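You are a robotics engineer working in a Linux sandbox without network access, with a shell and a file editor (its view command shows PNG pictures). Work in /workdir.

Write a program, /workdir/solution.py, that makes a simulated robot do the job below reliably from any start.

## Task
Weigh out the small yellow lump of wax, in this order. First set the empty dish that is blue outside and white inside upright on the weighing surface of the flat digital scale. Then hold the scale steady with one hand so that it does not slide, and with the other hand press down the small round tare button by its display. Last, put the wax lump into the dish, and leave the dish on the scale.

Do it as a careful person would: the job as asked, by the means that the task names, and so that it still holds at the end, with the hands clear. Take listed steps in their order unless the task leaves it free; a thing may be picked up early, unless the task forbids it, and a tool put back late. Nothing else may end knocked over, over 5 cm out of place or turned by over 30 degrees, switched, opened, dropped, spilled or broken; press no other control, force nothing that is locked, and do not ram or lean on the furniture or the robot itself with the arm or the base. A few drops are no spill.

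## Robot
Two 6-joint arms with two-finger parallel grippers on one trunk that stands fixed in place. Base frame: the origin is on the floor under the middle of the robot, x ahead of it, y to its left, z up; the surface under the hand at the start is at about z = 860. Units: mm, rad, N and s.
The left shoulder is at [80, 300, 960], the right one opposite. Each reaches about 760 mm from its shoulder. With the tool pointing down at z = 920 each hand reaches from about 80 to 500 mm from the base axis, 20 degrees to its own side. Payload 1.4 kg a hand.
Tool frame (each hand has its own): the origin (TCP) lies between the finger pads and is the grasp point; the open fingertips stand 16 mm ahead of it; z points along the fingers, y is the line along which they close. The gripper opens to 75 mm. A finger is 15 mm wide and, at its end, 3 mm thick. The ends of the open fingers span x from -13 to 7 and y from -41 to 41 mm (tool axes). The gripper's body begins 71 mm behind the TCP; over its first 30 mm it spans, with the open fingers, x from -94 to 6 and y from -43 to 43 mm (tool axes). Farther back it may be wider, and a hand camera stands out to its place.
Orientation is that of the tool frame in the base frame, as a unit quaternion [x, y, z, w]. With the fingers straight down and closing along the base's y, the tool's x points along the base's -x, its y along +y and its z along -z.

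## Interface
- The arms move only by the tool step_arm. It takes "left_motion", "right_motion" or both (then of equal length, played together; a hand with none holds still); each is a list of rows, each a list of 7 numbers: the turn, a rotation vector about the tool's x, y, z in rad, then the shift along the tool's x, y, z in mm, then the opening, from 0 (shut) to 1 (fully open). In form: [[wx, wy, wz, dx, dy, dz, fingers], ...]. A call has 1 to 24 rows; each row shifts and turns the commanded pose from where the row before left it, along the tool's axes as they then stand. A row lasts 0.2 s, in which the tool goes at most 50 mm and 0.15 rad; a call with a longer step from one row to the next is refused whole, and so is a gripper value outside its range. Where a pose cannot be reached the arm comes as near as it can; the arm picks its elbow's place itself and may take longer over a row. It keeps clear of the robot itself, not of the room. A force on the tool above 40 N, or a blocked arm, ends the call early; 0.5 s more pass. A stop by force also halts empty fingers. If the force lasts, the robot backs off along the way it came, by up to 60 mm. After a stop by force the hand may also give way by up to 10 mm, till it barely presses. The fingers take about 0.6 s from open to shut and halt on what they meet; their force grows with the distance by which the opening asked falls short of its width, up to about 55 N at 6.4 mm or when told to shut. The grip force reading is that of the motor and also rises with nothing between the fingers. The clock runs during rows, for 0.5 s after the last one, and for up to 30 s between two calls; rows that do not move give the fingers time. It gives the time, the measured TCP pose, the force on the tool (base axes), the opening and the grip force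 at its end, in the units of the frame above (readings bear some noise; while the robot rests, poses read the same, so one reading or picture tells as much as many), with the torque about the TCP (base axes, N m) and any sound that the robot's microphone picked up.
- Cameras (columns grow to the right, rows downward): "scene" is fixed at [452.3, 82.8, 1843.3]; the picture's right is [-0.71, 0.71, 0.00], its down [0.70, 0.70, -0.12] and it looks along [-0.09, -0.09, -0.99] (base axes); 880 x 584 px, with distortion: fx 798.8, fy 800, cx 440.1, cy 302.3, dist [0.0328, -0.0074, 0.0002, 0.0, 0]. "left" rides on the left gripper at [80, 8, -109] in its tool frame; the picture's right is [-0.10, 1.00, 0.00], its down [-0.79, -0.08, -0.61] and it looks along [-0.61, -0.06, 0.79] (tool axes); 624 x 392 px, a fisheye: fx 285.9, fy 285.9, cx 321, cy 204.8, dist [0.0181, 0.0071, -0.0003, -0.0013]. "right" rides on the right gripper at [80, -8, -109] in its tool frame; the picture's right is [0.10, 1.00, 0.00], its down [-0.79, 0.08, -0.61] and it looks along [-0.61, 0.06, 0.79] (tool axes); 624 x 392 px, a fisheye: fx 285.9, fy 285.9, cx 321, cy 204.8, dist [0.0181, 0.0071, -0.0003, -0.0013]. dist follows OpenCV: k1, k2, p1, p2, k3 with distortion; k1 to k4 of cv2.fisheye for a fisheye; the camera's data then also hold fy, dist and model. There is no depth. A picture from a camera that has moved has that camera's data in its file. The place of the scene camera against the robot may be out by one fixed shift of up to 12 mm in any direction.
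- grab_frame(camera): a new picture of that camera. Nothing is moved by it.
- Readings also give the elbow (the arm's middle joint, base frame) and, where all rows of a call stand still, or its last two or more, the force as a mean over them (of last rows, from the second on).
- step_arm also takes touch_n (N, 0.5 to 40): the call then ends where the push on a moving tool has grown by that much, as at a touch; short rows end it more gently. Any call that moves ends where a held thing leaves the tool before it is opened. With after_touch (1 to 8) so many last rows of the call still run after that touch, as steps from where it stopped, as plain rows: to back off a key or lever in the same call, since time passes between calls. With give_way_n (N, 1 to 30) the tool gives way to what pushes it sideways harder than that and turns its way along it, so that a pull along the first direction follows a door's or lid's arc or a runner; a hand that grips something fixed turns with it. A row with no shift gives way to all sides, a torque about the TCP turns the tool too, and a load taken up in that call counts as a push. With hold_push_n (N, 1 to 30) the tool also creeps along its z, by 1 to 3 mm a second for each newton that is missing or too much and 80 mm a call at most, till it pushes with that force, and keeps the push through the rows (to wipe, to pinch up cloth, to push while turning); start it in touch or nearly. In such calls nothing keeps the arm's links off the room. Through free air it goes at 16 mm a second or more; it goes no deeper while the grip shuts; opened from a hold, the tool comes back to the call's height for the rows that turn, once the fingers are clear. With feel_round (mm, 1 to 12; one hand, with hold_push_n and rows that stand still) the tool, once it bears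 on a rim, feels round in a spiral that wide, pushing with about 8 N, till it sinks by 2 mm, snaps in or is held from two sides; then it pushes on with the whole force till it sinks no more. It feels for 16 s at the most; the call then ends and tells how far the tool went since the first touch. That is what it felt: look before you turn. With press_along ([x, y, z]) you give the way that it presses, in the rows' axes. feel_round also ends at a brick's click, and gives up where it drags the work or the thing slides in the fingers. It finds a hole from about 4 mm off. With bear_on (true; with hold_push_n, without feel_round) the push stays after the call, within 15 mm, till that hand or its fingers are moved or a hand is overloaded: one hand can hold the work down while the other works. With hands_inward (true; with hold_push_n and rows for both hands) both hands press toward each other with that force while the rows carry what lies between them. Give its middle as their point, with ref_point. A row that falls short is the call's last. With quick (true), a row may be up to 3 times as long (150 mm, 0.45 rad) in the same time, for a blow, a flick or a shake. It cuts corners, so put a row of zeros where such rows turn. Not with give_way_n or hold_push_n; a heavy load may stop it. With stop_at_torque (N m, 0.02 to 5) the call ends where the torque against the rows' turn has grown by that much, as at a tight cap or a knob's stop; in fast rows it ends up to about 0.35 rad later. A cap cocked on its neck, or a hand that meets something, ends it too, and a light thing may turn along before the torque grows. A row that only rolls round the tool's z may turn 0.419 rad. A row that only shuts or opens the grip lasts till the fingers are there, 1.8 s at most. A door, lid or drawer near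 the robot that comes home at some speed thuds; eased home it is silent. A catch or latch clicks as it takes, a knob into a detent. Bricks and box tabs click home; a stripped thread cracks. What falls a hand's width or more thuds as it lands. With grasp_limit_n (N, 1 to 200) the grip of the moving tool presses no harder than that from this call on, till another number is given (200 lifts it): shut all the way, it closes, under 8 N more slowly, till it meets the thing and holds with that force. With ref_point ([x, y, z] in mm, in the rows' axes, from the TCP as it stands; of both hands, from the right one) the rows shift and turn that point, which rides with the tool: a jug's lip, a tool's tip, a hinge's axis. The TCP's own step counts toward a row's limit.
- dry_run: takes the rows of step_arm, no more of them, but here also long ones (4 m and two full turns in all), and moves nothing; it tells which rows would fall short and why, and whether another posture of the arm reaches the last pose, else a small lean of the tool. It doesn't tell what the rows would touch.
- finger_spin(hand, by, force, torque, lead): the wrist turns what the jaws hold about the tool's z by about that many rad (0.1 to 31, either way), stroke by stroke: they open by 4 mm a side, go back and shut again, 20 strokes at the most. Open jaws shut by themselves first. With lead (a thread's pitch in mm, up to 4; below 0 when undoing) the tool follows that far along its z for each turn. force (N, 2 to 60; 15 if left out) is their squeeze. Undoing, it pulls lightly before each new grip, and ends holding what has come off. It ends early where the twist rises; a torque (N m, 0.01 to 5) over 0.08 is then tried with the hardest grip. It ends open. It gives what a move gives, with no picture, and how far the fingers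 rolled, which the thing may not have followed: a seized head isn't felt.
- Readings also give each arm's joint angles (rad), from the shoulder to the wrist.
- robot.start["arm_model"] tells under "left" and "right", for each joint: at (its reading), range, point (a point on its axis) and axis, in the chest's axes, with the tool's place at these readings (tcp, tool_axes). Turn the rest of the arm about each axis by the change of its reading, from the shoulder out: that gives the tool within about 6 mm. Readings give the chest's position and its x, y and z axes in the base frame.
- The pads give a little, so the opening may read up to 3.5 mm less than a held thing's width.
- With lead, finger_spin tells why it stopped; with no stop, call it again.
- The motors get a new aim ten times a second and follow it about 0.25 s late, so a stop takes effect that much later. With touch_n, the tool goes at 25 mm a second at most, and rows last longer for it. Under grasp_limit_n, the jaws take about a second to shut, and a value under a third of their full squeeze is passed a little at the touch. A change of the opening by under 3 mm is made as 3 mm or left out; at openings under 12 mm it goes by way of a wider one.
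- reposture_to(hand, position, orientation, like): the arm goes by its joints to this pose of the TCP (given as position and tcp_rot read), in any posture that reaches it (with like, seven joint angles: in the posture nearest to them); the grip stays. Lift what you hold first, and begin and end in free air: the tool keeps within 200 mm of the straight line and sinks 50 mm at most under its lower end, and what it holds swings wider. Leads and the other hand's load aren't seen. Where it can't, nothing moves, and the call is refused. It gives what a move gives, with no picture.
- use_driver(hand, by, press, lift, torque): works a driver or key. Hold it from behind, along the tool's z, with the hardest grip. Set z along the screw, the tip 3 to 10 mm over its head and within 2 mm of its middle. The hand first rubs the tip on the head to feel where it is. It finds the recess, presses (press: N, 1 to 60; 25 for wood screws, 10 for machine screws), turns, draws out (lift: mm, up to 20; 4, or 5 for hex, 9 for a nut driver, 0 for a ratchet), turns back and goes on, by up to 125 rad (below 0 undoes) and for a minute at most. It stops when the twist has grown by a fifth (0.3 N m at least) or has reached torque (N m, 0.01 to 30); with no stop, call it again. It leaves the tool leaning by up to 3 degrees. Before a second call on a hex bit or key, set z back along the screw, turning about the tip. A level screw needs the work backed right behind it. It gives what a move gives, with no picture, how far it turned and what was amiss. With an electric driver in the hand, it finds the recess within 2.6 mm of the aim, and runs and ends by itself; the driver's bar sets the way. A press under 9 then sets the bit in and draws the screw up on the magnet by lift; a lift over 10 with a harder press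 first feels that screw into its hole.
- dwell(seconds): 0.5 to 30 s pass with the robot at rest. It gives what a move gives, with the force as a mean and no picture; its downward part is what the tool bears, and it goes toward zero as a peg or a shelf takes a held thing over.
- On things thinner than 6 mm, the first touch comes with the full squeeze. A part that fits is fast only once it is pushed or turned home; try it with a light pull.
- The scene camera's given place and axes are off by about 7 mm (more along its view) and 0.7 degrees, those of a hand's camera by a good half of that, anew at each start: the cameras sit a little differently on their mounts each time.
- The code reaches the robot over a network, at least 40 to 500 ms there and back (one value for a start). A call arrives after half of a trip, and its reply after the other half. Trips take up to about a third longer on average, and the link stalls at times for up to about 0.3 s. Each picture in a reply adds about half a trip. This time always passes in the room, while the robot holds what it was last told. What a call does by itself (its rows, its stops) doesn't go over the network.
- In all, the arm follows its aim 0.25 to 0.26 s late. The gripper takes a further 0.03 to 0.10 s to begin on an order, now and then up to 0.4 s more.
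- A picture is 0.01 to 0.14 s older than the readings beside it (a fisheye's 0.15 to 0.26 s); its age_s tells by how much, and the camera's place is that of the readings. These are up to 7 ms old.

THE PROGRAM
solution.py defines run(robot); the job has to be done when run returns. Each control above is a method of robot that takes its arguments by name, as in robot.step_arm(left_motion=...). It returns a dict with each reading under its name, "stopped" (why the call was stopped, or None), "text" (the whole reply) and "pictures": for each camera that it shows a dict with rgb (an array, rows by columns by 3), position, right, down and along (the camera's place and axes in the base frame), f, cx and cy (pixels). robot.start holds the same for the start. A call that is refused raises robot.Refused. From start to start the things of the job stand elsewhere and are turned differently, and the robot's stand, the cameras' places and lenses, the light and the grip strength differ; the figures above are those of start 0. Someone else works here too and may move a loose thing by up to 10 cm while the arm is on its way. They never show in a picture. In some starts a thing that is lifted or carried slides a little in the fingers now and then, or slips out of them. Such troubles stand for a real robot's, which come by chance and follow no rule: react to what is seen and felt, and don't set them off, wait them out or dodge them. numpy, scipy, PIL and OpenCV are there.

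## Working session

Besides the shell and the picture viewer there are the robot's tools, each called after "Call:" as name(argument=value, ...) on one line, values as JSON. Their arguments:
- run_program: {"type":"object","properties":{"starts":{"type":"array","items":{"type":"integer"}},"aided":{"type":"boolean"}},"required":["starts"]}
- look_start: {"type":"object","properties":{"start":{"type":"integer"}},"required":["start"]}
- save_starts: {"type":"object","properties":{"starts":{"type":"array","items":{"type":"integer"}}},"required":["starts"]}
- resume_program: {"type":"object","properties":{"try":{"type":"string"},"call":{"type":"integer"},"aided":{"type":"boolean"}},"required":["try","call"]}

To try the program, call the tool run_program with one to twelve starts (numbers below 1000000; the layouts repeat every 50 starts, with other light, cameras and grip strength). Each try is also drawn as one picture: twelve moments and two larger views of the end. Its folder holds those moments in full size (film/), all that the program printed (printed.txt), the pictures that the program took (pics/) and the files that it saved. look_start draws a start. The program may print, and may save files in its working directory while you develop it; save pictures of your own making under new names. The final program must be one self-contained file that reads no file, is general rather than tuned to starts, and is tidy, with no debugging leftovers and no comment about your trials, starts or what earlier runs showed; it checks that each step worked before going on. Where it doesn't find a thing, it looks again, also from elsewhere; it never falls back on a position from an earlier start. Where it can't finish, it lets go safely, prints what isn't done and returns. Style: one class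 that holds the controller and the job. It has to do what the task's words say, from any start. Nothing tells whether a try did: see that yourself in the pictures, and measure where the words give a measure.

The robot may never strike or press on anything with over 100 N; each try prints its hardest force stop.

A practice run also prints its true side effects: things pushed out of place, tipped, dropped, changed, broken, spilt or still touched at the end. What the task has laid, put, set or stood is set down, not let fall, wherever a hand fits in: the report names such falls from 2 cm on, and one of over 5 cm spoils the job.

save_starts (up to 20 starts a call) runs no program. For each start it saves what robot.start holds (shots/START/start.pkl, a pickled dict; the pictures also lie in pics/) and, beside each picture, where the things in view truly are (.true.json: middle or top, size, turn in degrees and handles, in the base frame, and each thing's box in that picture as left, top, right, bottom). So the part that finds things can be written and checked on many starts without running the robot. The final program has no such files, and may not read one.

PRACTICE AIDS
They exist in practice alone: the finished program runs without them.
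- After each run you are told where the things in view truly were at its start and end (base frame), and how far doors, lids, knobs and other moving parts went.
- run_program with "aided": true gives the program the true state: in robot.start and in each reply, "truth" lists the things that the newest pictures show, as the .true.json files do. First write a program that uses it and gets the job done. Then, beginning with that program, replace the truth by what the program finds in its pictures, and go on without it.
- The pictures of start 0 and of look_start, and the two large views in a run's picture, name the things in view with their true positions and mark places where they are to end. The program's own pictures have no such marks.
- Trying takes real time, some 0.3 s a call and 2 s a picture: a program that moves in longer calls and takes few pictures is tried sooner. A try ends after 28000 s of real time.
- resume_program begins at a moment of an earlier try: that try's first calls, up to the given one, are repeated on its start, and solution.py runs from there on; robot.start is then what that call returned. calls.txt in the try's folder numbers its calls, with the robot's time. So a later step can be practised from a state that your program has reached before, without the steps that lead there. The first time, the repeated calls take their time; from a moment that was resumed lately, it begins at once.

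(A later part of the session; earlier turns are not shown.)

Call:
run_program(starts=[30,31,32,33,34,35,36,37,38,39])

```text
start 30: the program ran to its end; ended at 185 s after 82 calls; force stops 0; side effects: none; picture: runs/039_start30/film.png
truly, at the start (base frame, mm): weighing dish middle [389.0, 237.0, 875.0], turned 136.0 degrees; pigment scale pan top [461.0, -5.0, 878.0], turned -69.0 degrees; pigment scale middle [444.0, -12.0, 869.0], turned -69.0 degrees; pigment scale tare button middle [384.0, -94.0, 879.0], slid to -0.0 (shut 0.0, open 2.0); wax lump middle [441.0, -218.0, 865.0], turned -130.0 degrees; white tissue middle [697.0, -174.0, 861.0], its own corners [[668.0, -100.0, 861.0], [627.0, -212.0, 860.0], [725.0, -248.0, 860.0], [766.0, -136.0, 862.0]], 100% lying open; lilac tissue middle [699.0, -153.0, 860.0], its own corners [[677.0, -76.0, 860.0], [626.0, -184.0, 860.0], [721.0, -229.0, 860.0], [772.0, -121.0, 860.0]], 100% lying open; birch painting panel middle [730.0, -420.0, 869.0], turned -94.0 degrees; batch stamp middle [580.0, -620.0, 899.0], turned -90.0 degrees; recipe card middle [430.0, -680.0, 860.0], its own corners [[388.0, -619.0, 860.0], [397.0, -746.0, 860.0], [472.0, -741.0, 860.0], [463.0, -614.0, 860.0]], 100% lying open; pencil middle [721.0, -92.0, 863.0], turned 157.0 degrees; pigment spoon middle [700.0, 325.0, 867.0], turned 5.0 degrees; red pigment jar middle [732.0, -33.0, 917.0], turned -90.0 degrees; navy jar lid middle [734.0, 181.0, 865.0], turned -90.0 degrees
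truly, at the end (base frame, mm): weighing dish middle [475.0, -11.0, 893.0], turned 132.0 degrees; pigment scale pan top [461.0, -6.0, 878.0], turned -69.0 degrees; pigment scale middle [444.0, -12.0, 869.0], turned -69.0 degrees; pigment scale tare button middle [384.0, -95.0, 879.0], slid to -0.0 (shut 0.0, open 2.0); wax lump middle [473.0, -3.0, 891.0], turned -111.0 degrees; recipe card middle [430.0, -680.0, 860.0], its own corners [[388.0, -619.0, 860.0], [397.0, -746.0, 860.0], [472.0, -741.0, 860.0], [463.0, -614.0, 860.0]], 100% lying open; batch stamp middle [580.0, -620.0, 899.0], turned -90.0 degrees; pestle middle [457.0, 829.0, 954.0], turned -34.0 degrees; mortar middle [486.0, 810.0, 905.0], turned -60.0 degrees; porcelain muller middle [635.0, 660.0, 911.0], turned -90.0 degrees; ink pad middle [480.0, -850.0, 868.0], turned -90.0 degrees; granite grinding slab middle [715.0, 485.0, 870.0], turned -87.0 degrees
truly, parts that move: pigment scale tare button slides from 0 (shut) to 2 (open) mm: -0 at the start, -0 to 2 on the way, -0 at the end
The wax is weighed out.

start 31: the program ran to its end; ended at 222 s after 82 calls; force stops 0; side effects: none; picture: runs/039_start31/film.png
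truly, at the start (base frame, mm): weighing dish middle [568.0, 272.0, 875.0], turned -97.0 degrees; pigment scale pan top [652.0, 54.0, 878.0], turned -109.0 degrees; pigment scale middle [635.0, 60.0, 869.0], turned -109.0 degrees; pigment scale tare button middle [536.0, 36.0, 879.0], slid to -0.0 (shut 0.0, open 2.0); wax lump middle [517.0, -205.0, 865.0], turned 18.0 degrees; recipe card middle [580.0, -630.0, 860.0], its own corners [[538.0, -569.0, 860.0], [547.0, -696.0, 860.0], [622.0, -691.0, 860.0], [613.0, -564.0, 860.0]], 100% lying open; batch stamp middle [730.0, -570.0, 899.0], turned -90.0 degrees
truly, at the end (base frame, mm): weighing dish middle [636.0, 54.0, 893.0], turned -117.0 degrees; pigment scale pan top [652.0, 54.0, 878.0], turned -109.0 degrees; pigment scale middle [635.0, 60.0, 869.0], turned -109.0 degrees; pigment scale tare button middle [536.0, 36.0, 879.0], slid to -0.0 (shut 0.0, open 2.0); wax lump middle [645.0, 60.0, 891.0], turned 100.0 degrees; recipe card middle [580.0, -630.0, 860.0], its own corners [[538.0, -569.0, 860.0], [547.0, -696.0, 860.0], [622.0, -691.0, 860.0], [613.0, -564.0, 860.0]], 100% lying open; ink pad middle [630.0, -800.0, 868.0], turned -90.0 degrees
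truly, parts that move: pigment scale tare button slides from 0 (shut) to 2 (open) mm: -0 at the start, -0 to 2 on the way, -0 at the end
The wax is weighed out.

start 32: the program ran to its end; ended at 205 s after 81 calls; force stops 0; side effects: none; picture: runs/039_start32/film.png
truly, at the start (base frame, mm): weighing dish middle [587.0, 101.0, 875.0], turned -166.0 degrees; pigment scale pan top [545.0, -89.0, 878.0], turned -91.0 degrees; pigment scale middle [527.0, -89.0, 869.0], turned -91.0 degrees; pigment scale tare button middle [440.0, -143.0, 879.0], slid to -0.0 (shut 0.0, open 2.0); wax lump middle [584.0, -332.0, 865.0], turned 104.0 degrees; white tissue middle [747.0, -224.0, 861.0], its own corners [[718.0, -150.0, 861.0], [677.0, -262.0, 860.0], [775.0, -298.0, 860.0], [816.0, -186.0, 862.0]], 100% lying open; lilac tissue middle [749.0, -203.0, 860.0], its own corners [[727.0, -126.0, 860.0], [676.0, -234.0, 860.0], [771.0, -279.0, 860.0], [822.0, -171.0, 860.0]], 100% lying open; pigment spoon middle [750.0, 275.0, 867.0], turned 5.0 degrees; granite grinding slab middle [765.0, 435.0, 870.0], turned -87.0 degrees; pencil middle [771.0, -142.0, 863.0], turned 157.0 degrees; birch painting panel middle [780.0, -470.0, 869.0], turned -94.0 degrees; navy jar lid middle [784.0, 131.0, 865.0], turned -90.0 degrees; porcelain muller middle [685.0, 610.0, 911.0], turned -90.0 degrees; batch stamp middle [630.0, -670.0, 899.0], turned -90.0 degrees; recipe card middle [480.0, -730.0, 860.0], its own corners [[438.0, -669.0, 860.0], [447.0, -796.0, 860.0], [522.0, -791.0, 860.0], [513.0, -664.0, 860.0]], 100% lying open; red pigment jar middle [782.0, -83.0, 917.0], turned -90.0 degrees
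truly, at the end (base frame, mm): weighing dish middle [551.0, -93.0, 893.0], turned 179.0 degrees; pigment scale pan top [545.0, -89.0, 878.0], turned -91.0 degrees; pigment scale middle [527.0, -89.0, 869.0], turned -91.0 degrees; pigment scale tare button middle [441.0, -143.0, 879.0], slid to -0.0 (shut 0.0, open 2.0); wax lump middle [554.0, -90.0, 891.0], turned 45.0 degrees; recipe card middle [480.0, -730.0, 860.0], its own corners [[438.0, -669.0, 860.0], [447.0, -796.0, 860.0], [522.0, -791.0, 860.0], [513.0, -664.0, 860.0]], 100% lying open; pestle middle [507.0, 779.0, 954.0], turned -34.0 degrees; mortar middle [536.0, 760.0, 905.0], turned -60.0 degrees; batch stamp middle [630.0, -670.0, 899.0], turned -90.0 degrees; porcelain muller middle [685.0, 610.0, 911.0], turned -90.0 degrees; ink pad middle [530.0, -900.0, 868.0], turned -90.0 degrees
truly, parts that move: pigment scale tare button slides from 0 (shut) to 2 (open) mm: -0 at the start, -0 to 2 on the way, -0 at the end
The wax is weighed out.

start 33: the program ran to its end; ended at 185 s after 83 calls; force stops 0; side effects: none; picture: runs/039_start33/film.png
truly, at the start (base frame, mm): weighing dish middle [478.0, 277.0, 875.0], turned -167.0 degrees; pigment scale pan top [505.0, -42.0, 878.0], turned -83.0 degrees; pigment scale middle [487.0, -44.0, 869.0], turned -83.0 degrees; pigment scale tare button middle [408.0, -109.0, 879.0], slid to -0.0 (shut 0.0, open 2.0); wax lump middle [431.0, -284.0, 865.0], turned 165.0 degrees; mortar middle [536.0, 810.0, 905.0], turned -60.0 degrees; pestle middle [507.0, 829.0, 954.0], turned -34.0 degrees; white tissue middle [747.0, -174.0, 861.0], its own corners [[718.0, -100.0, 861.0], [677.0, -212.0, 860.0], [775.0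, -248.0, 860.0], [816.0, -136.0, 862.0]], 100% lying open; porcelain muller middle [685.0, 660.0, 911.0], turned -90.0 degrees; lilac tissue middle [749.0, -153.0, 860.0], its own corners [[727.0, -76.0, 860.0], [676.0, -184.0, 860.0], [771.0, -229.0, 860.0], [822.0, -121.0, 860.0]], 100% lying open; recipe card middle [480.0, -680.0, 860.0], its own corners [[438.0, -619.0, 860.0], [447.0, -746.0, 860.0], [522.0, -741.0, 860.0], [513.0, -614.0, 860.0]], 100% lying open; batch stamp middle [630.0, -620.0, 899.0], turned -90.0 degrees; birch painting panel middle [780.0, -420.0, 869.0], turned -94.0 degrees; pencil middle [771.0, -92.0, 863.0], turned 157.0 degrees; granite grinding slab middle [765.0, 485.0, 870.0], turned -87.0 degrees
truly, at the end (base frame, mm): weighing dish middle [522.0, -50.0, 893.0], turned 163.0 degrees; pigment scale pan top [505.0, -42.0, 878.0], turned -83.0 degrees; pigment scale middle [487.0, -44.0, 869.0], turned -83.0 degrees; pigment scale tare button middle [408.0, -109.0, 879.0], slid to -0.0 (shut 0.0, open 2.0); wax lump middle [522.0, -49.0, 891.0], turned -170.0 degrees; recipe card middle [480.0, -680.0, 860.0], its own corners [[438.0, -619.0, 860.0], [447.0, -746.0, 860.0], [522.0, -741.0, 860.0], [513.0, -614.0, 860.0]], 100% lying open; batch stamp middle [630.0, -620.0, 899.0], turned -90.0 degrees; ink pad middle [530.0, -850.0, 868.0], turned -90.0 degrees; porcelain muller middle [685.0, 660.0, 911.0], turned -90.0 degrees
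truly, parts that move: pigment scale tare button slides from 0 (shut) to 2 (open) mm: -0 at the start, -0 to 2 on the way, -0 at the end
The wax is weighed out.

start 34: the program ran to its end; ended at 253 s after 101 calls; force stops 0; side effects: none; picture: runs/039_start34/film.png
truly, at the start (base frame, mm): weighing dish middle [635.0, 234.0, 875.0], turned 100.0 degrees; pigment scale pan top [603.0, 43.0, 878.0], turned -109.0 degrees; pigment scale middle [586.0, 49.0, 869.0], turned -109.0 degrees; pigment scale tare button middle [487.0, 25.0, 879.0], slid to -0.0 (shut 0.0, open 2.0); wax lump middle [585.0, -185.0, 865.0], turned -61.0 degrees; recipe card middle [580.0, -630.0, 860.0], its own corners [[538.0, -569.0, 860.0], [547.0, -696.0, 860.0], [622.0, -691.0, 860.0], [613.0, -564.0, 860.0]], 100% lying open; batch stamp middle [730.0, -570.0, 899.0], turned -90.0 degrees
truly, at the end (base frame, mm): weighing dish middle [612.0, 43.0, 893.0], turned 89.0 degrees; pigment scale pan top [603.0, 43.0, 878.0], turned -109.0 degrees; pigment scale middle [586.0, 49.0, 869.0], turned -109.0 degrees; pigment scale tare button middle [487.0, 25.0, 879.0], slid to -0.0 (shut 0.0, open 2.0); wax lump middle [627.0, 58.0, 890.0], turned 13.0 degrees; recipe card middle [580.0, -630.0, 860.0], its own corners [[538.0, -569.0, 860.0], [547.0, -696.0, 860.0], [622.0, -691.0, 860.0], [613.0, -564.0, 860.0]], 100% lying open; batch stamp middle [730.0, -570.0, 899.0], turned -90.0 degrees
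truly, parts that move: pigment scale tare button slides from 0 (shut) to 2 (open) mm: -0 at the start, -0 to 2 on the way, -0 at the end
Trouble: the right hand was stopped (stopped in row 10 (right hand): the held thing left the tool; the commanded pose is now the measured one).
The wax is weighed out.

start 35: the program ran to its end; ended at 186 s after 78 calls; force stops 0; side effects: none; picture: runs/039_start35/film.png
truly, at the start (base frame, mm): weighing dish middle [550.0, 144.0, 875.0], turned -133.0 degrees; pigment scale pan top [553.0, -71.0, 878.0], turned -80.0 degrees; pigment scale middle [535.0, -74.0, 869.0], turned -80.0 degrees; pigment scale tare button middle [460.0, -143.0, 879.0], slid to -0.0 (shut 0.0, open 2.0); wax lump middle [428.0, -203.0, 865.0], turned -59.0 degrees; white tissue middle [747.0, -224.0, 861.0], its own corners [[718.0, -150.0, 861.0], [677.0, -262.0, 860.0], [775.0, -298.0, 860.0], [816.0, -186.0, 862.0]], 100% lying open; lilac tissue middle [749.0, -203.0, 860.0], its own corners [[727.0, -126.0, 860.0], [676.0, -234.0, 860.0], [771.0, -279.0, 860.0], [822.0, -171.0, 860.0]], 100% lying open; pigment spoon middle [750.0, 275.0, 867.0], turned 5.0 degrees; granite grinding slab middle [765.0, 435.0, 870.0], turned -87.0 degrees; pencil middle [771.0, -142.0, 863.0], turned 157.0 degrees; birch painting panel middle [780.0, -470.0, 869.0], turned -94.0 degrees; navy jar lid middle [784.0, 131.0, 865.0], turned -90.0 degrees; porcelain muller middle [685.0, 610.0, 911.0], turned -90.0 degrees; batch stamp middle [630.0, -670.0, 899.0], turned -90.0 degrees; recipe card middle [480.0, -730.0, 860.0], its own corners [[438.0, -669.0, 860.0], [447.0, -796.0, 860.0], [522.0, -791.0, 860.0], [513.0, -664.0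, 860.0]], 100% lying open; red pigment jar middle [782.0, -83.0, 917.0], turned -90.0 degrees
truly, at the end (base frame, mm): weighing dish middle [562.0, -80.0, 893.0], turned -158.0 degrees; pigment scale pan top [553.0, -71.0, 878.0], turned -80.0 degrees; pigment scale middle [535.0, -74.0, 869.0], turned -80.0 degrees; pigment scale tare button middle [460.0, -143.0, 879.0], slid to -0.0 (shut 0.0, open 2.0); wax lump middle [566.0, -81.0, 891.0], turned 48.0 degrees; recipe card middle [480.0, -730.0, 860.0], its own corners [[438.0, -669.0, 860.0], [447.0, -796.0, 860.0], [522.0, -791.0, 860.0], [513.0, -664.0, 860.0]], 100% lying open; pestle middle [507.0, 779.0, 954.0], turned -34.0 degrees; mortar middle [536.0, 760.0, 905.0], turned -60.0 degrees; batch stamp middle [630.0, -670.0, 899.0], turned -90.0 degrees; porcelain muller middle [685.0, 610.0, 911.0], turned -90.0 degrees
truly, parts that move: pigment scale tare button slides from 0 (shut) to 2 (open) mm: -0 at the start, -0 to 2 on the way, -0 at the end
The wax is weighed out.

start 36: the program ran to its end; ended at 239 s after 113 calls; force stops 0; side effects: none; picture: runs/039_start36/film.png
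truly, at the start (base frame, mm): weighing dish middle [654.0, 167.0, 875.0], turned 36.0 degrees; pigment scale pan top [593.0, 0.0, 878.0], turned -90.0 degrees; pigment scale middle [575.0, 0.0, 869.0], turned -90.0 degrees; pigment scale tare button middle [489.0, -55.0, 879.0], slid to -0.0 (shut 0.0, open 2.0); wax lump middle [682.0, -167.0, 865.0], turned 141.0 degrees; recipe card middle [530.0, -680.0, 860.0], its own corners [[488.0, -619.0, 860.0], [497.0, -746.0, 860.0], [572.0, -741.0, 860.0], [563.0, -614.0, 860.0]], 100% lying open; white tissue middle [797.0, -174.0, 861.0], its own corners [[768.0, -100.0, 861.0], [727.0, -212.0, 860.0], [825.0, -248.0, 860.0], [866.0, -136.0, 862.0]], 100% lying open; lilac tissue middle [799.0, -153.0, 860.0], its own corners [[777.0, -76.0, 860.0], [726.0, -184.0, 860.0], [821.0, -229.0, 860.0], [872.0, -121.0, 860.0]], 100% lying open; batch stamp middle [680.0, -620.0, 899.0], turned -90.0 degrees; pigment spoon middle [800.0, 325.0, 867.0], turned 5.0 degrees; birch painting panel middle [830.0, -420.0, 869.0], turned -94.0 degrees
truly, at the end (base frame, mm): weighing dish middle [596.0, -5.0, 893.0], turned 16.0 degrees; pigment scale pan top [593.0, 0.0, 878.0], turned -90.0 degrees; pigment scale middle [575.0, 0.0, 869.0], turned -90.0 degrees; pigment scale tare button middle [489.0, -55.0, 879.0], slid to -0.0 (shut 0.0, open 2.0); wax lump middle [599.0, -2.0, 891.0], turned 168.0 degrees; recipe card middle [530.0, -680.0, 860.0], its own corners [[488.0, -619.0, 860.0], [497.0, -746.0, 860.0], [572.0, -741.0, 860.0], [563.0, -614.0, 860.0]], 100% lying open; mortar middle [586.0, 810.0, 905.0], turned -60.0 degrees
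truly, parts that move: pigment scale tare button slides from 0 (shut) to 2 (open) mm: -0 at the start, -0 to 2 on the way, -0 at the end
The wax is weighed out.

start 37: the program ran to its end; ended at 226 s after 82 calls; force stops 0; side effects: none; picture: runs/039_start37/film.png
truly, at the start (base frame, mm): weighing dish middle [596.0, 154.0, 875.0], turned 168.0 degrees; pigment scale pan top [626.0, -30.0, 878.0], turned -86.0 degrees; pigment scale middle [608.0, -31.0, 869.0], turned -86.0 degrees; pigment scale tare button middle [526.0, -91.0, 879.0], slid to -0.0 (shut 0.0, open 2.0); wax lump middle [639.0, -199.0, 865.0], turned -134.0 degrees; white tissue middle [797.0, -224.0, 861.0], its own corners [[768.0, -150.0, 861.0], [727.0, -262.0, 860.0], [825.0, -298.0, 860.0], [866.0, -186.0, 862.0]], 100% lying open; lilac tissue middle [799.0, -203.0, 860.0], its own corners [[777.0, -126.0, 860.0], [726.0, -234.0, 860.0], [821.0, -279.0, 860.0], [872.0, -171.0, 860.0]], 100% lying open; pigment spoon middle [800.0, 275.0, 867.0], turned 5.0 degrees; granite grinding slab middle [815.0, 435.0, 870.0], turned -87.0 degrees
truly, at the end (base frame, mm): weighing dish middle [630.0, -25.0, 893.0], turned 144.0 degrees; pigment scale pan top [626.0, -30.0, 878.0], turned -86.0 degrees; pigment scale middle [608.0, -31.0, 869.0], turned -86.0 degrees; pigment scale tare button middle [526.0, -92.0, 879.0], slid to -0.0 (shut 0.0, open 2.0); wax lump middle [626.0, -24.0, 891.0], turned -131.0 degrees; recipe card middle [530.0, -730.0, 860.0], its own corners [[488.0, -669.0, 860.0], [497.0, -796.0, 860.0], [572.0, -791.0, 860.0], [563.0, -664.0, 860.0]], 100% lying open; pestle middle [557.0, 779.0, 954.0], turned -34.0 degrees;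 mortar middle [586.0, 760.0, 905.0], turned -60.0 degrees; batch stamp middle [680.0, -670.0, 899.0], turned -90.0 degrees; porcelain muller middle [735.0, 610.0, 911.0], turned -90.0 degrees
truly, parts that move: pigment scale tare button slides from 0 (shut) to 2 (open) mm: -0 at the start, -0 to 2 on the way, -0 at the end
The wax is weighed out.

start 38: the program ran to its end; ended at 210 s after 92 calls; force stops 0; side effects: none; picture: runs/039_start38/film.png
truly, at the start (base frame, mm): weighing dish middle [393.0, 71.0, 875.0], turned 72.0 degrees; pigment scale pan top [519.0, -137.0, 878.0], turned -102.0 degrees; pigment scale middle [501.0, -133.0, 869.0], turned -102.0 degrees; pigment scale tare button middle [406.0, -170.0, 879.0], slid to -0.0 (shut 0.0, open 2.0); wax lump middle [496.0, -387.0, 865.0], turned -2.0 degrees; white tissue middle [697.0, -274.0, 861.0], its own corners [[668.0, -200.0, 861.0], [627.0, -312.0, 860.0], [725.0, -348.0, 860.0], [766.0, -236.0, 862.0]], 100% lying open; lilac tissue middle [699.0, -253.0, 860.0], its own corners [[677.0, -176.0, 860.0], [626.0, -284.0, 860.0], [721.0, -329.0, 860.0], [772.0, -221.0, 860.0]], 100% lying open; granite grinding slab middle [715.0, 385.0, 870.0], turned -87.0 degrees; pigment spoon middle [700.0, 225.0, 867.0], turned 5.0 degrees; pencil middle [721.0, -192.0, 863.0], turned 157.0 degrees; porcelain muller middle [635.0, 560.0, 911.0], turned -90.0 degrees; red pigment jar middle [732.0, -133.0, 917.0], turned -90.0 degrees; birch painting panel middle [730.0, -520.0, 869.0], turned -94.0 degrees; red-stained jar lid middle [697.0, -37.0, 865.0], turned 90.0 degrees; navy jar lid middle [734.0, 81.0, 865.0], turned -90.0 degrees; ochre pigment jar middle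 [794.0, -178.0, 918.0], turned -90.0 degrees
truly, at the end (base frame, mm): weighing dish middle [522.0, -149.0, 893.0], turned 58.0 degrees; pigment scale pan top [519.0, -137.0, 878.0], turned -101.0 degrees; pigment scale middle [501.0, -133.0, 869.0], turned -101.0 degrees; pigment scale tare button middle [406.0, -170.0, 879.0], slid to -0.0 (shut 0.0, open 2.0); wax lump middle [519.0, -150.0, 891.0], turned 34.0 degrees; pestle middle [457.0, 729.0, 954.0], turned -34.0 degrees; mortar middle [486.0, 710.0, 905.0], turned -60.0 degrees; recipe card middle [430.0, -780.0, 860.0], its own corners [[388.0, -719.0, 860.0], [397.0, -846.0, 860.0], [472.0, -841.0, 860.0], [463.0, -714.0, 860.0]], 100% lying open; porcelain muller middle [635.0, 560.0, 911.0], turned -90.0 degrees; batch stamp middle [580.0, -720.0, 899.0], turned -90.0 degrees; birch painting panel middle [730.0, -520.0, 869.0], turned -94.0 degrees; granite grinding slab middle [715.0, 385.0, 870.0], turned -87.0 degrees
truly, parts that move: pigment scale tare button slides from 0 (shut) to 2 (open) mm: -0 at the start, -0 to 2 on the way, -0 at the end
Trouble: a thing was moved as the hand came near.
The wax is weighed out.

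start 39: the program ran to its end; ended at 207 s after 90 calls; force stops 0; side effects: none; picture: runs/039_start39/film.png
truly, at the start (base frame, mm): weighing dish middle [509.0, 221.0, 875.0], turned 53.0 degrees; pigment scale pan top [560.0, 21.0, 878.0], turned -108.0 degrees; pigment scale middle [543.0, 27.0, 869.0], turned -108.0 degrees; pigment scale tare button middle [444.0, 2.0, 879.0], slid to -0.0 (shut 0.0, open 2.0); wax lump middle [466.0, -239.0, 865.0], turned -99.0 degrees; white tissue middle [747.0, -174.0, 861.0], its own corners [[718.0, -100.0, 861.0], [677.0, -212.0, 860.0], [775.0, -248.0, 860.0], [816.0, -136.0, 862.0]], 100% lying open; pigment spoon middle [750.0, 325.0, 867.0], turned 5.0 degrees; lilac tissue middle [749.0, -153.0, 860.0], its own corners [[727.0, -76.0, 860.0], [676.0, -184.0, 860.0], [771.0, -229.0, 860.0], [822.0, -121.0, 860.0]], 100% lying open; recipe card middle [480.0, -680.0, 860.0], its own corners [[438.0, -619.0, 860.0], [447.0, -746.0, 860.0], [522.0, -741.0, 860.0], [513.0, -614.0, 860.0]], 100% lying open; batch stamp middle [630.0, -620.0, 899.0], turned -90.0 degrees; birch painting panel middle [780.0, -420.0, 869.0], turned -94.0 degrees; navy jar lid middle [784.0, 181.0, 865.0], turned -90.0 degrees; granite grinding slab middle [765.0, 485.0, 870.0], turned -87.0 degrees; red-stained jar lid middle [747.0, 63.0, 865.0], turned 90.0 degrees; pencil middle [771.0, -92.0, 863.0], turned 157.0 degrees
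truly, at the end (base frame, mm): weighing dish middle [573.0, 6.0, 893.0], turned 33.0 degrees; pigment scale pan top [560.0, 21.0, 878.0], turned -108.0 degrees; pigment scale middle [543.0, 27.0, 869.0], turned -108.0 degrees; pigment scale tare button middle [444.0, 2.0, 879.0], slid to -0.0 (shut 0.0, open 2.0); wax lump middle [579.0, 11.0, 891.0], turned -77.0 degrees; recipe card middle [480.0, -680.0, 860.0], its own corners [[438.0, -619.0, 860.0], [447.0, -746.0, 860.0], [522.0, -741.0, 860.0], [513.0, -614.0, 860.0]], 100% lying open; mortar middle [536.0, 810.0, 905.0], turned -60.0 degrees; ink pad middle [530.0, -850.0, 868.0], turned -90.0 degrees; porcelain muller middle [685.0, 660.0, 911.0], turned -90.0 degrees
truly, parts that move: pigment scale tare button slides from 0 (shut) to 2 (open) mm: -0 at the start, -0 to 2 on the way, -0 at the end
The wax is weighed out.
```

View /workdir/runs/039_start34/film.png

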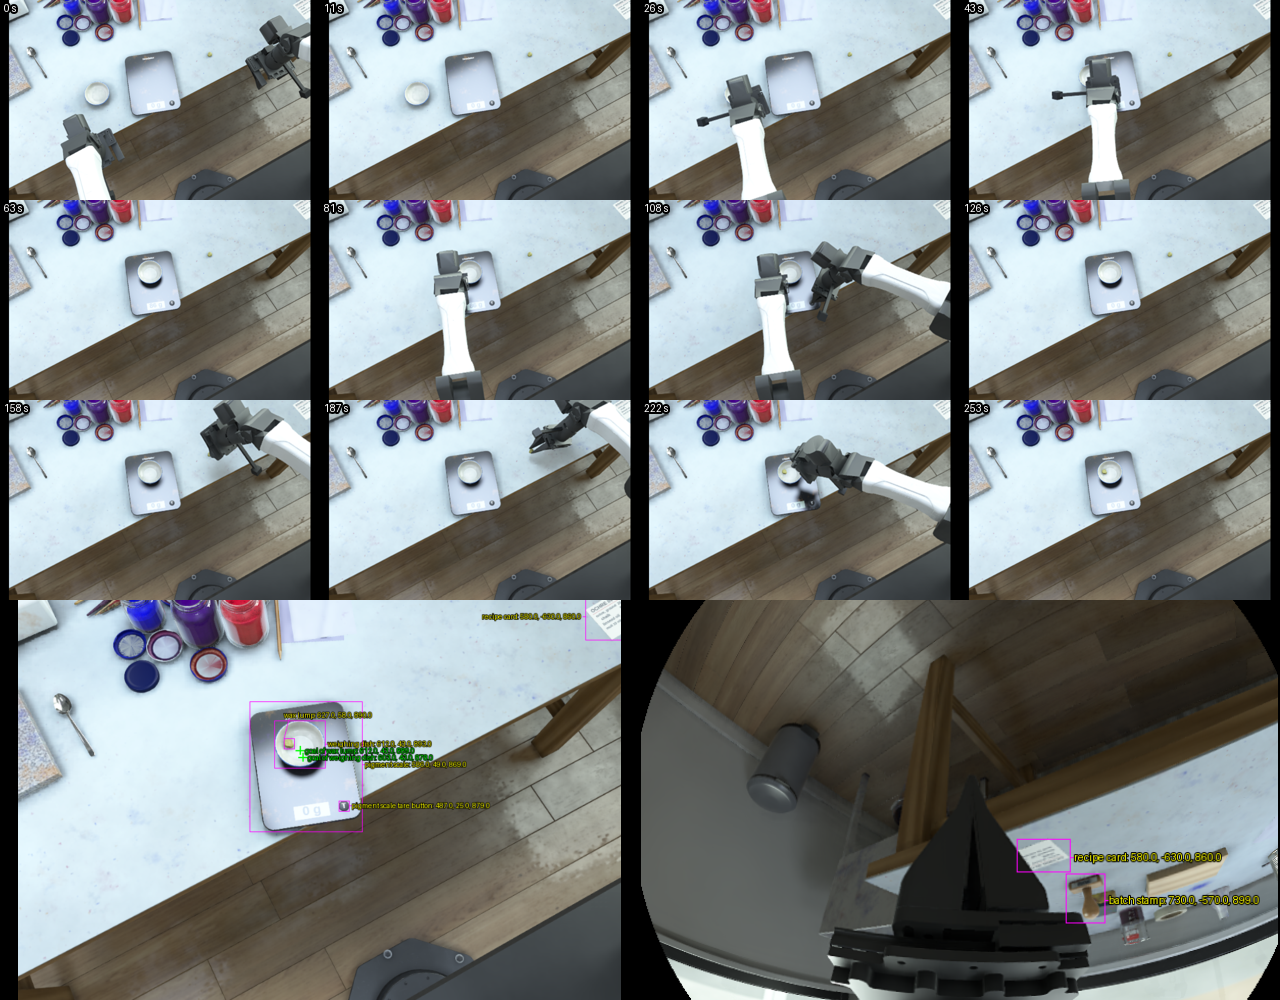

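```bash
cd /workdir; cat runs/039_start34/calls.txt | cut -c1-170; ls runs/039_start34 runs/039_start34/film runs/039_start34/pics | head -80
```

```text
1 2.0 s step_arm
2 5.3 s step_arm
3 7.1 s step_arm
4 10.5 s step_arm
5 10.6 s grab_frame
6 15.9 s step_arm
7 21.4 s step_arm
8 24.4 s step_arm
9 24.4 s grab_frame
10 26.4 s step_arm
11 26.4 s grab_frame
12 28.0 s step_arm
13 32.1 s step_arm
14 32.2 s grab_frame
15 35.9 s step_arm
16 37.8 s step_arm
17 39.0 s step_arm
18 41.3 s step_arm
19 43.5 s step_arm
20 45.6 s step_arm
21 45.7 s grab_frame
22 50.1 s step_arm
23 52.1 s step_arm
24 53.7 s step_arm
25 59.0 s step_arm
26 62.8 s step_arm
27 62.9 s grab_frame
28 69.6 s step_arm
29 74.8 s step_arm
30 74.8 s grab_frame
31 77.4 s step_arm
32 77.6 s grab_frame
33 81.2 s step_arm
34 84.6 s step_arm
35 89.3 s step_arm
36 94.7 s step_arm
37 96.1 s step_arm
38 96.1 s grab_frame
39 98.6 s step_arm
40 98.6 s grab_frame
41 101.3 s step_arm
42 104.7 s step_arm
43 106.3 s step_arm
44 107.7 s step_arm
45 109.2 s dwell
46 110.6 s step_arm
47 116.0 s step_arm
48 117.5 s step_arm
49 119.1 s step_arm
50 120.5 s step_arm
51 125.9 s step_arm
52 126.0 s grab_frame
53 131.6 s step_arm
54 137.0 s step_arm
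55 140.8 s step_arm
56 140.8 s grab_frame
57 146.2 s step_arm
58 149.8 s step_arm
59 153.0 s step_arm
60 158.2 s step_arm
61 158.2 s grab_frame
62 163.8 s step_arm
63 165.8 s step_arm
64 165.9 s grab_frame
65 167.7 s step_arm
66 167.7 s grab_frame
67 169.6 s step_arm
68 170.8 s step_arm
69 172.2 s step_arm
70 173.6 s step_arm
71 177.1 s step_arm
72 178.9 s step_arm
73 178.9 s grab_frame
74 181.3 s step_arm
75 182.8 s step_arm
76 183.9 s step_arm
77 185.3 s step_arm
78 186.9 s step_arm
79 191.8 s step_arm
80 196.2 s step_arm
81 197.8 s step_arm
82 199.6 s step_arm
83 201.3 s step_arm
84 202.5 s step_arm
85 203.9 s step_arm
86 204.0 s grab_frame
87 209.6 s step_arm
88 210.8 s step_arm
89 210.8 s grab_frame
90 217.6 s step_arm
91 220.2 s step_arm
92 222.0 s step_arm
93 227.4 s step_arm
94 229.3 s step_arm
95 229.4 s grab_frame
96 234.5 s step_arm
97 239.9 s step_arm
98 243.5 s step_arm
99 243.5 s grab_frame
100 249.2 s step_arm
101 252.9 s step_arm
runs/039_start34:
calls.txt
film
film.png
pics
printed.txt
solution.py

runs/039_start34/film:
00_0s.png
01_11s.png
02_26s.png
03_43s.png
04_63s.png
05_81s.png
06_108s.png
07_126s.png
08_158s.png
09_187s.png
10_222s.png
11_253s.png

runs/039_start34/pics:
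000_left.json
000_left.png
000_right.json
000_right.png
000_scene.json
000_scene.png
007_scene.json
007_scene.png
013_left.json
013_left.png
015_left.json
015_left.png
020_left.json
020_left.png
029_left.json
029_left.png
037_scene.json
037_scene.png
042_left.json
042_left.png
044_left.json
044_left.png
053_right.json
053_right.png
055_right.json
055_right.png
071_scene.json
071_scene.png
076_left.json
076_left.png
083_right.json
083_right.png
086_right.json
086_right.png
089_right.json
089_right.png
097_right.json
097_right.png
112_right.json
112_right.png
116_right.json
116_right.png
123_scene.json
123_scene.png
128_left.json
128_left.png
```

```bash
cd /workdir; cat > dev/chk.py <<'E'
import sys,glob,re,os,cv2,numpy as np
rows=[]
runs=sorted(glob.glob('runs/'+sys.argv[1]+'*'))[int(sys.argv[2]):int(sys.argv[3])]
for run in runs:
    calls=[l.split() for l in open(run+'/calls.txt')]
    k=[i for i,c in enumerate(calls) if c[3]=='dwell'][-1]
    n=sum(c[3]=='grab_frame' for c in calls[:k])
    pics=[p for p in sorted(glob.glob(run+'/pics/*.png')) if not os.path.basename(p).startswith('000')]
    scenes=[p for p in pics if 'scene' in p]
    before=[p for p in pics[:n] if 'scene' in p][-1]
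    after=[p for p in pics[n:] if 'scene' in p][0]
    t=float(calls[k][1])
    film=min(glob.glob(run+'/film/*.png'),key=lambda p:abs(int(re.search(r'_(\d+)s',p)[1])-(t-4)))
    ims=[]
    for p in (before,pics[n-1],film,scenes[-1]):
        im=cv2.resize(cv2.imread(p),(480,310),interpolation=cv2.INTER_AREA)
        cv2.putText(im,run.split('_')[-1]+' '+os.path.basename(p)+(' press %.0f'%(t-4) if p==film else ''),(4,16),0,0.5,(0,0,255),2)
        ims.append(im)
    rows.append(np.hstack(ims))
cv2.imwrite('viz/'+sys.argv[4],np.vstack(rows))
E
python3 dev/chk.py 039 0 5 c1.png; python3 dev/chk.py 039 5 10 c2.png
```

```text
(no output)
```

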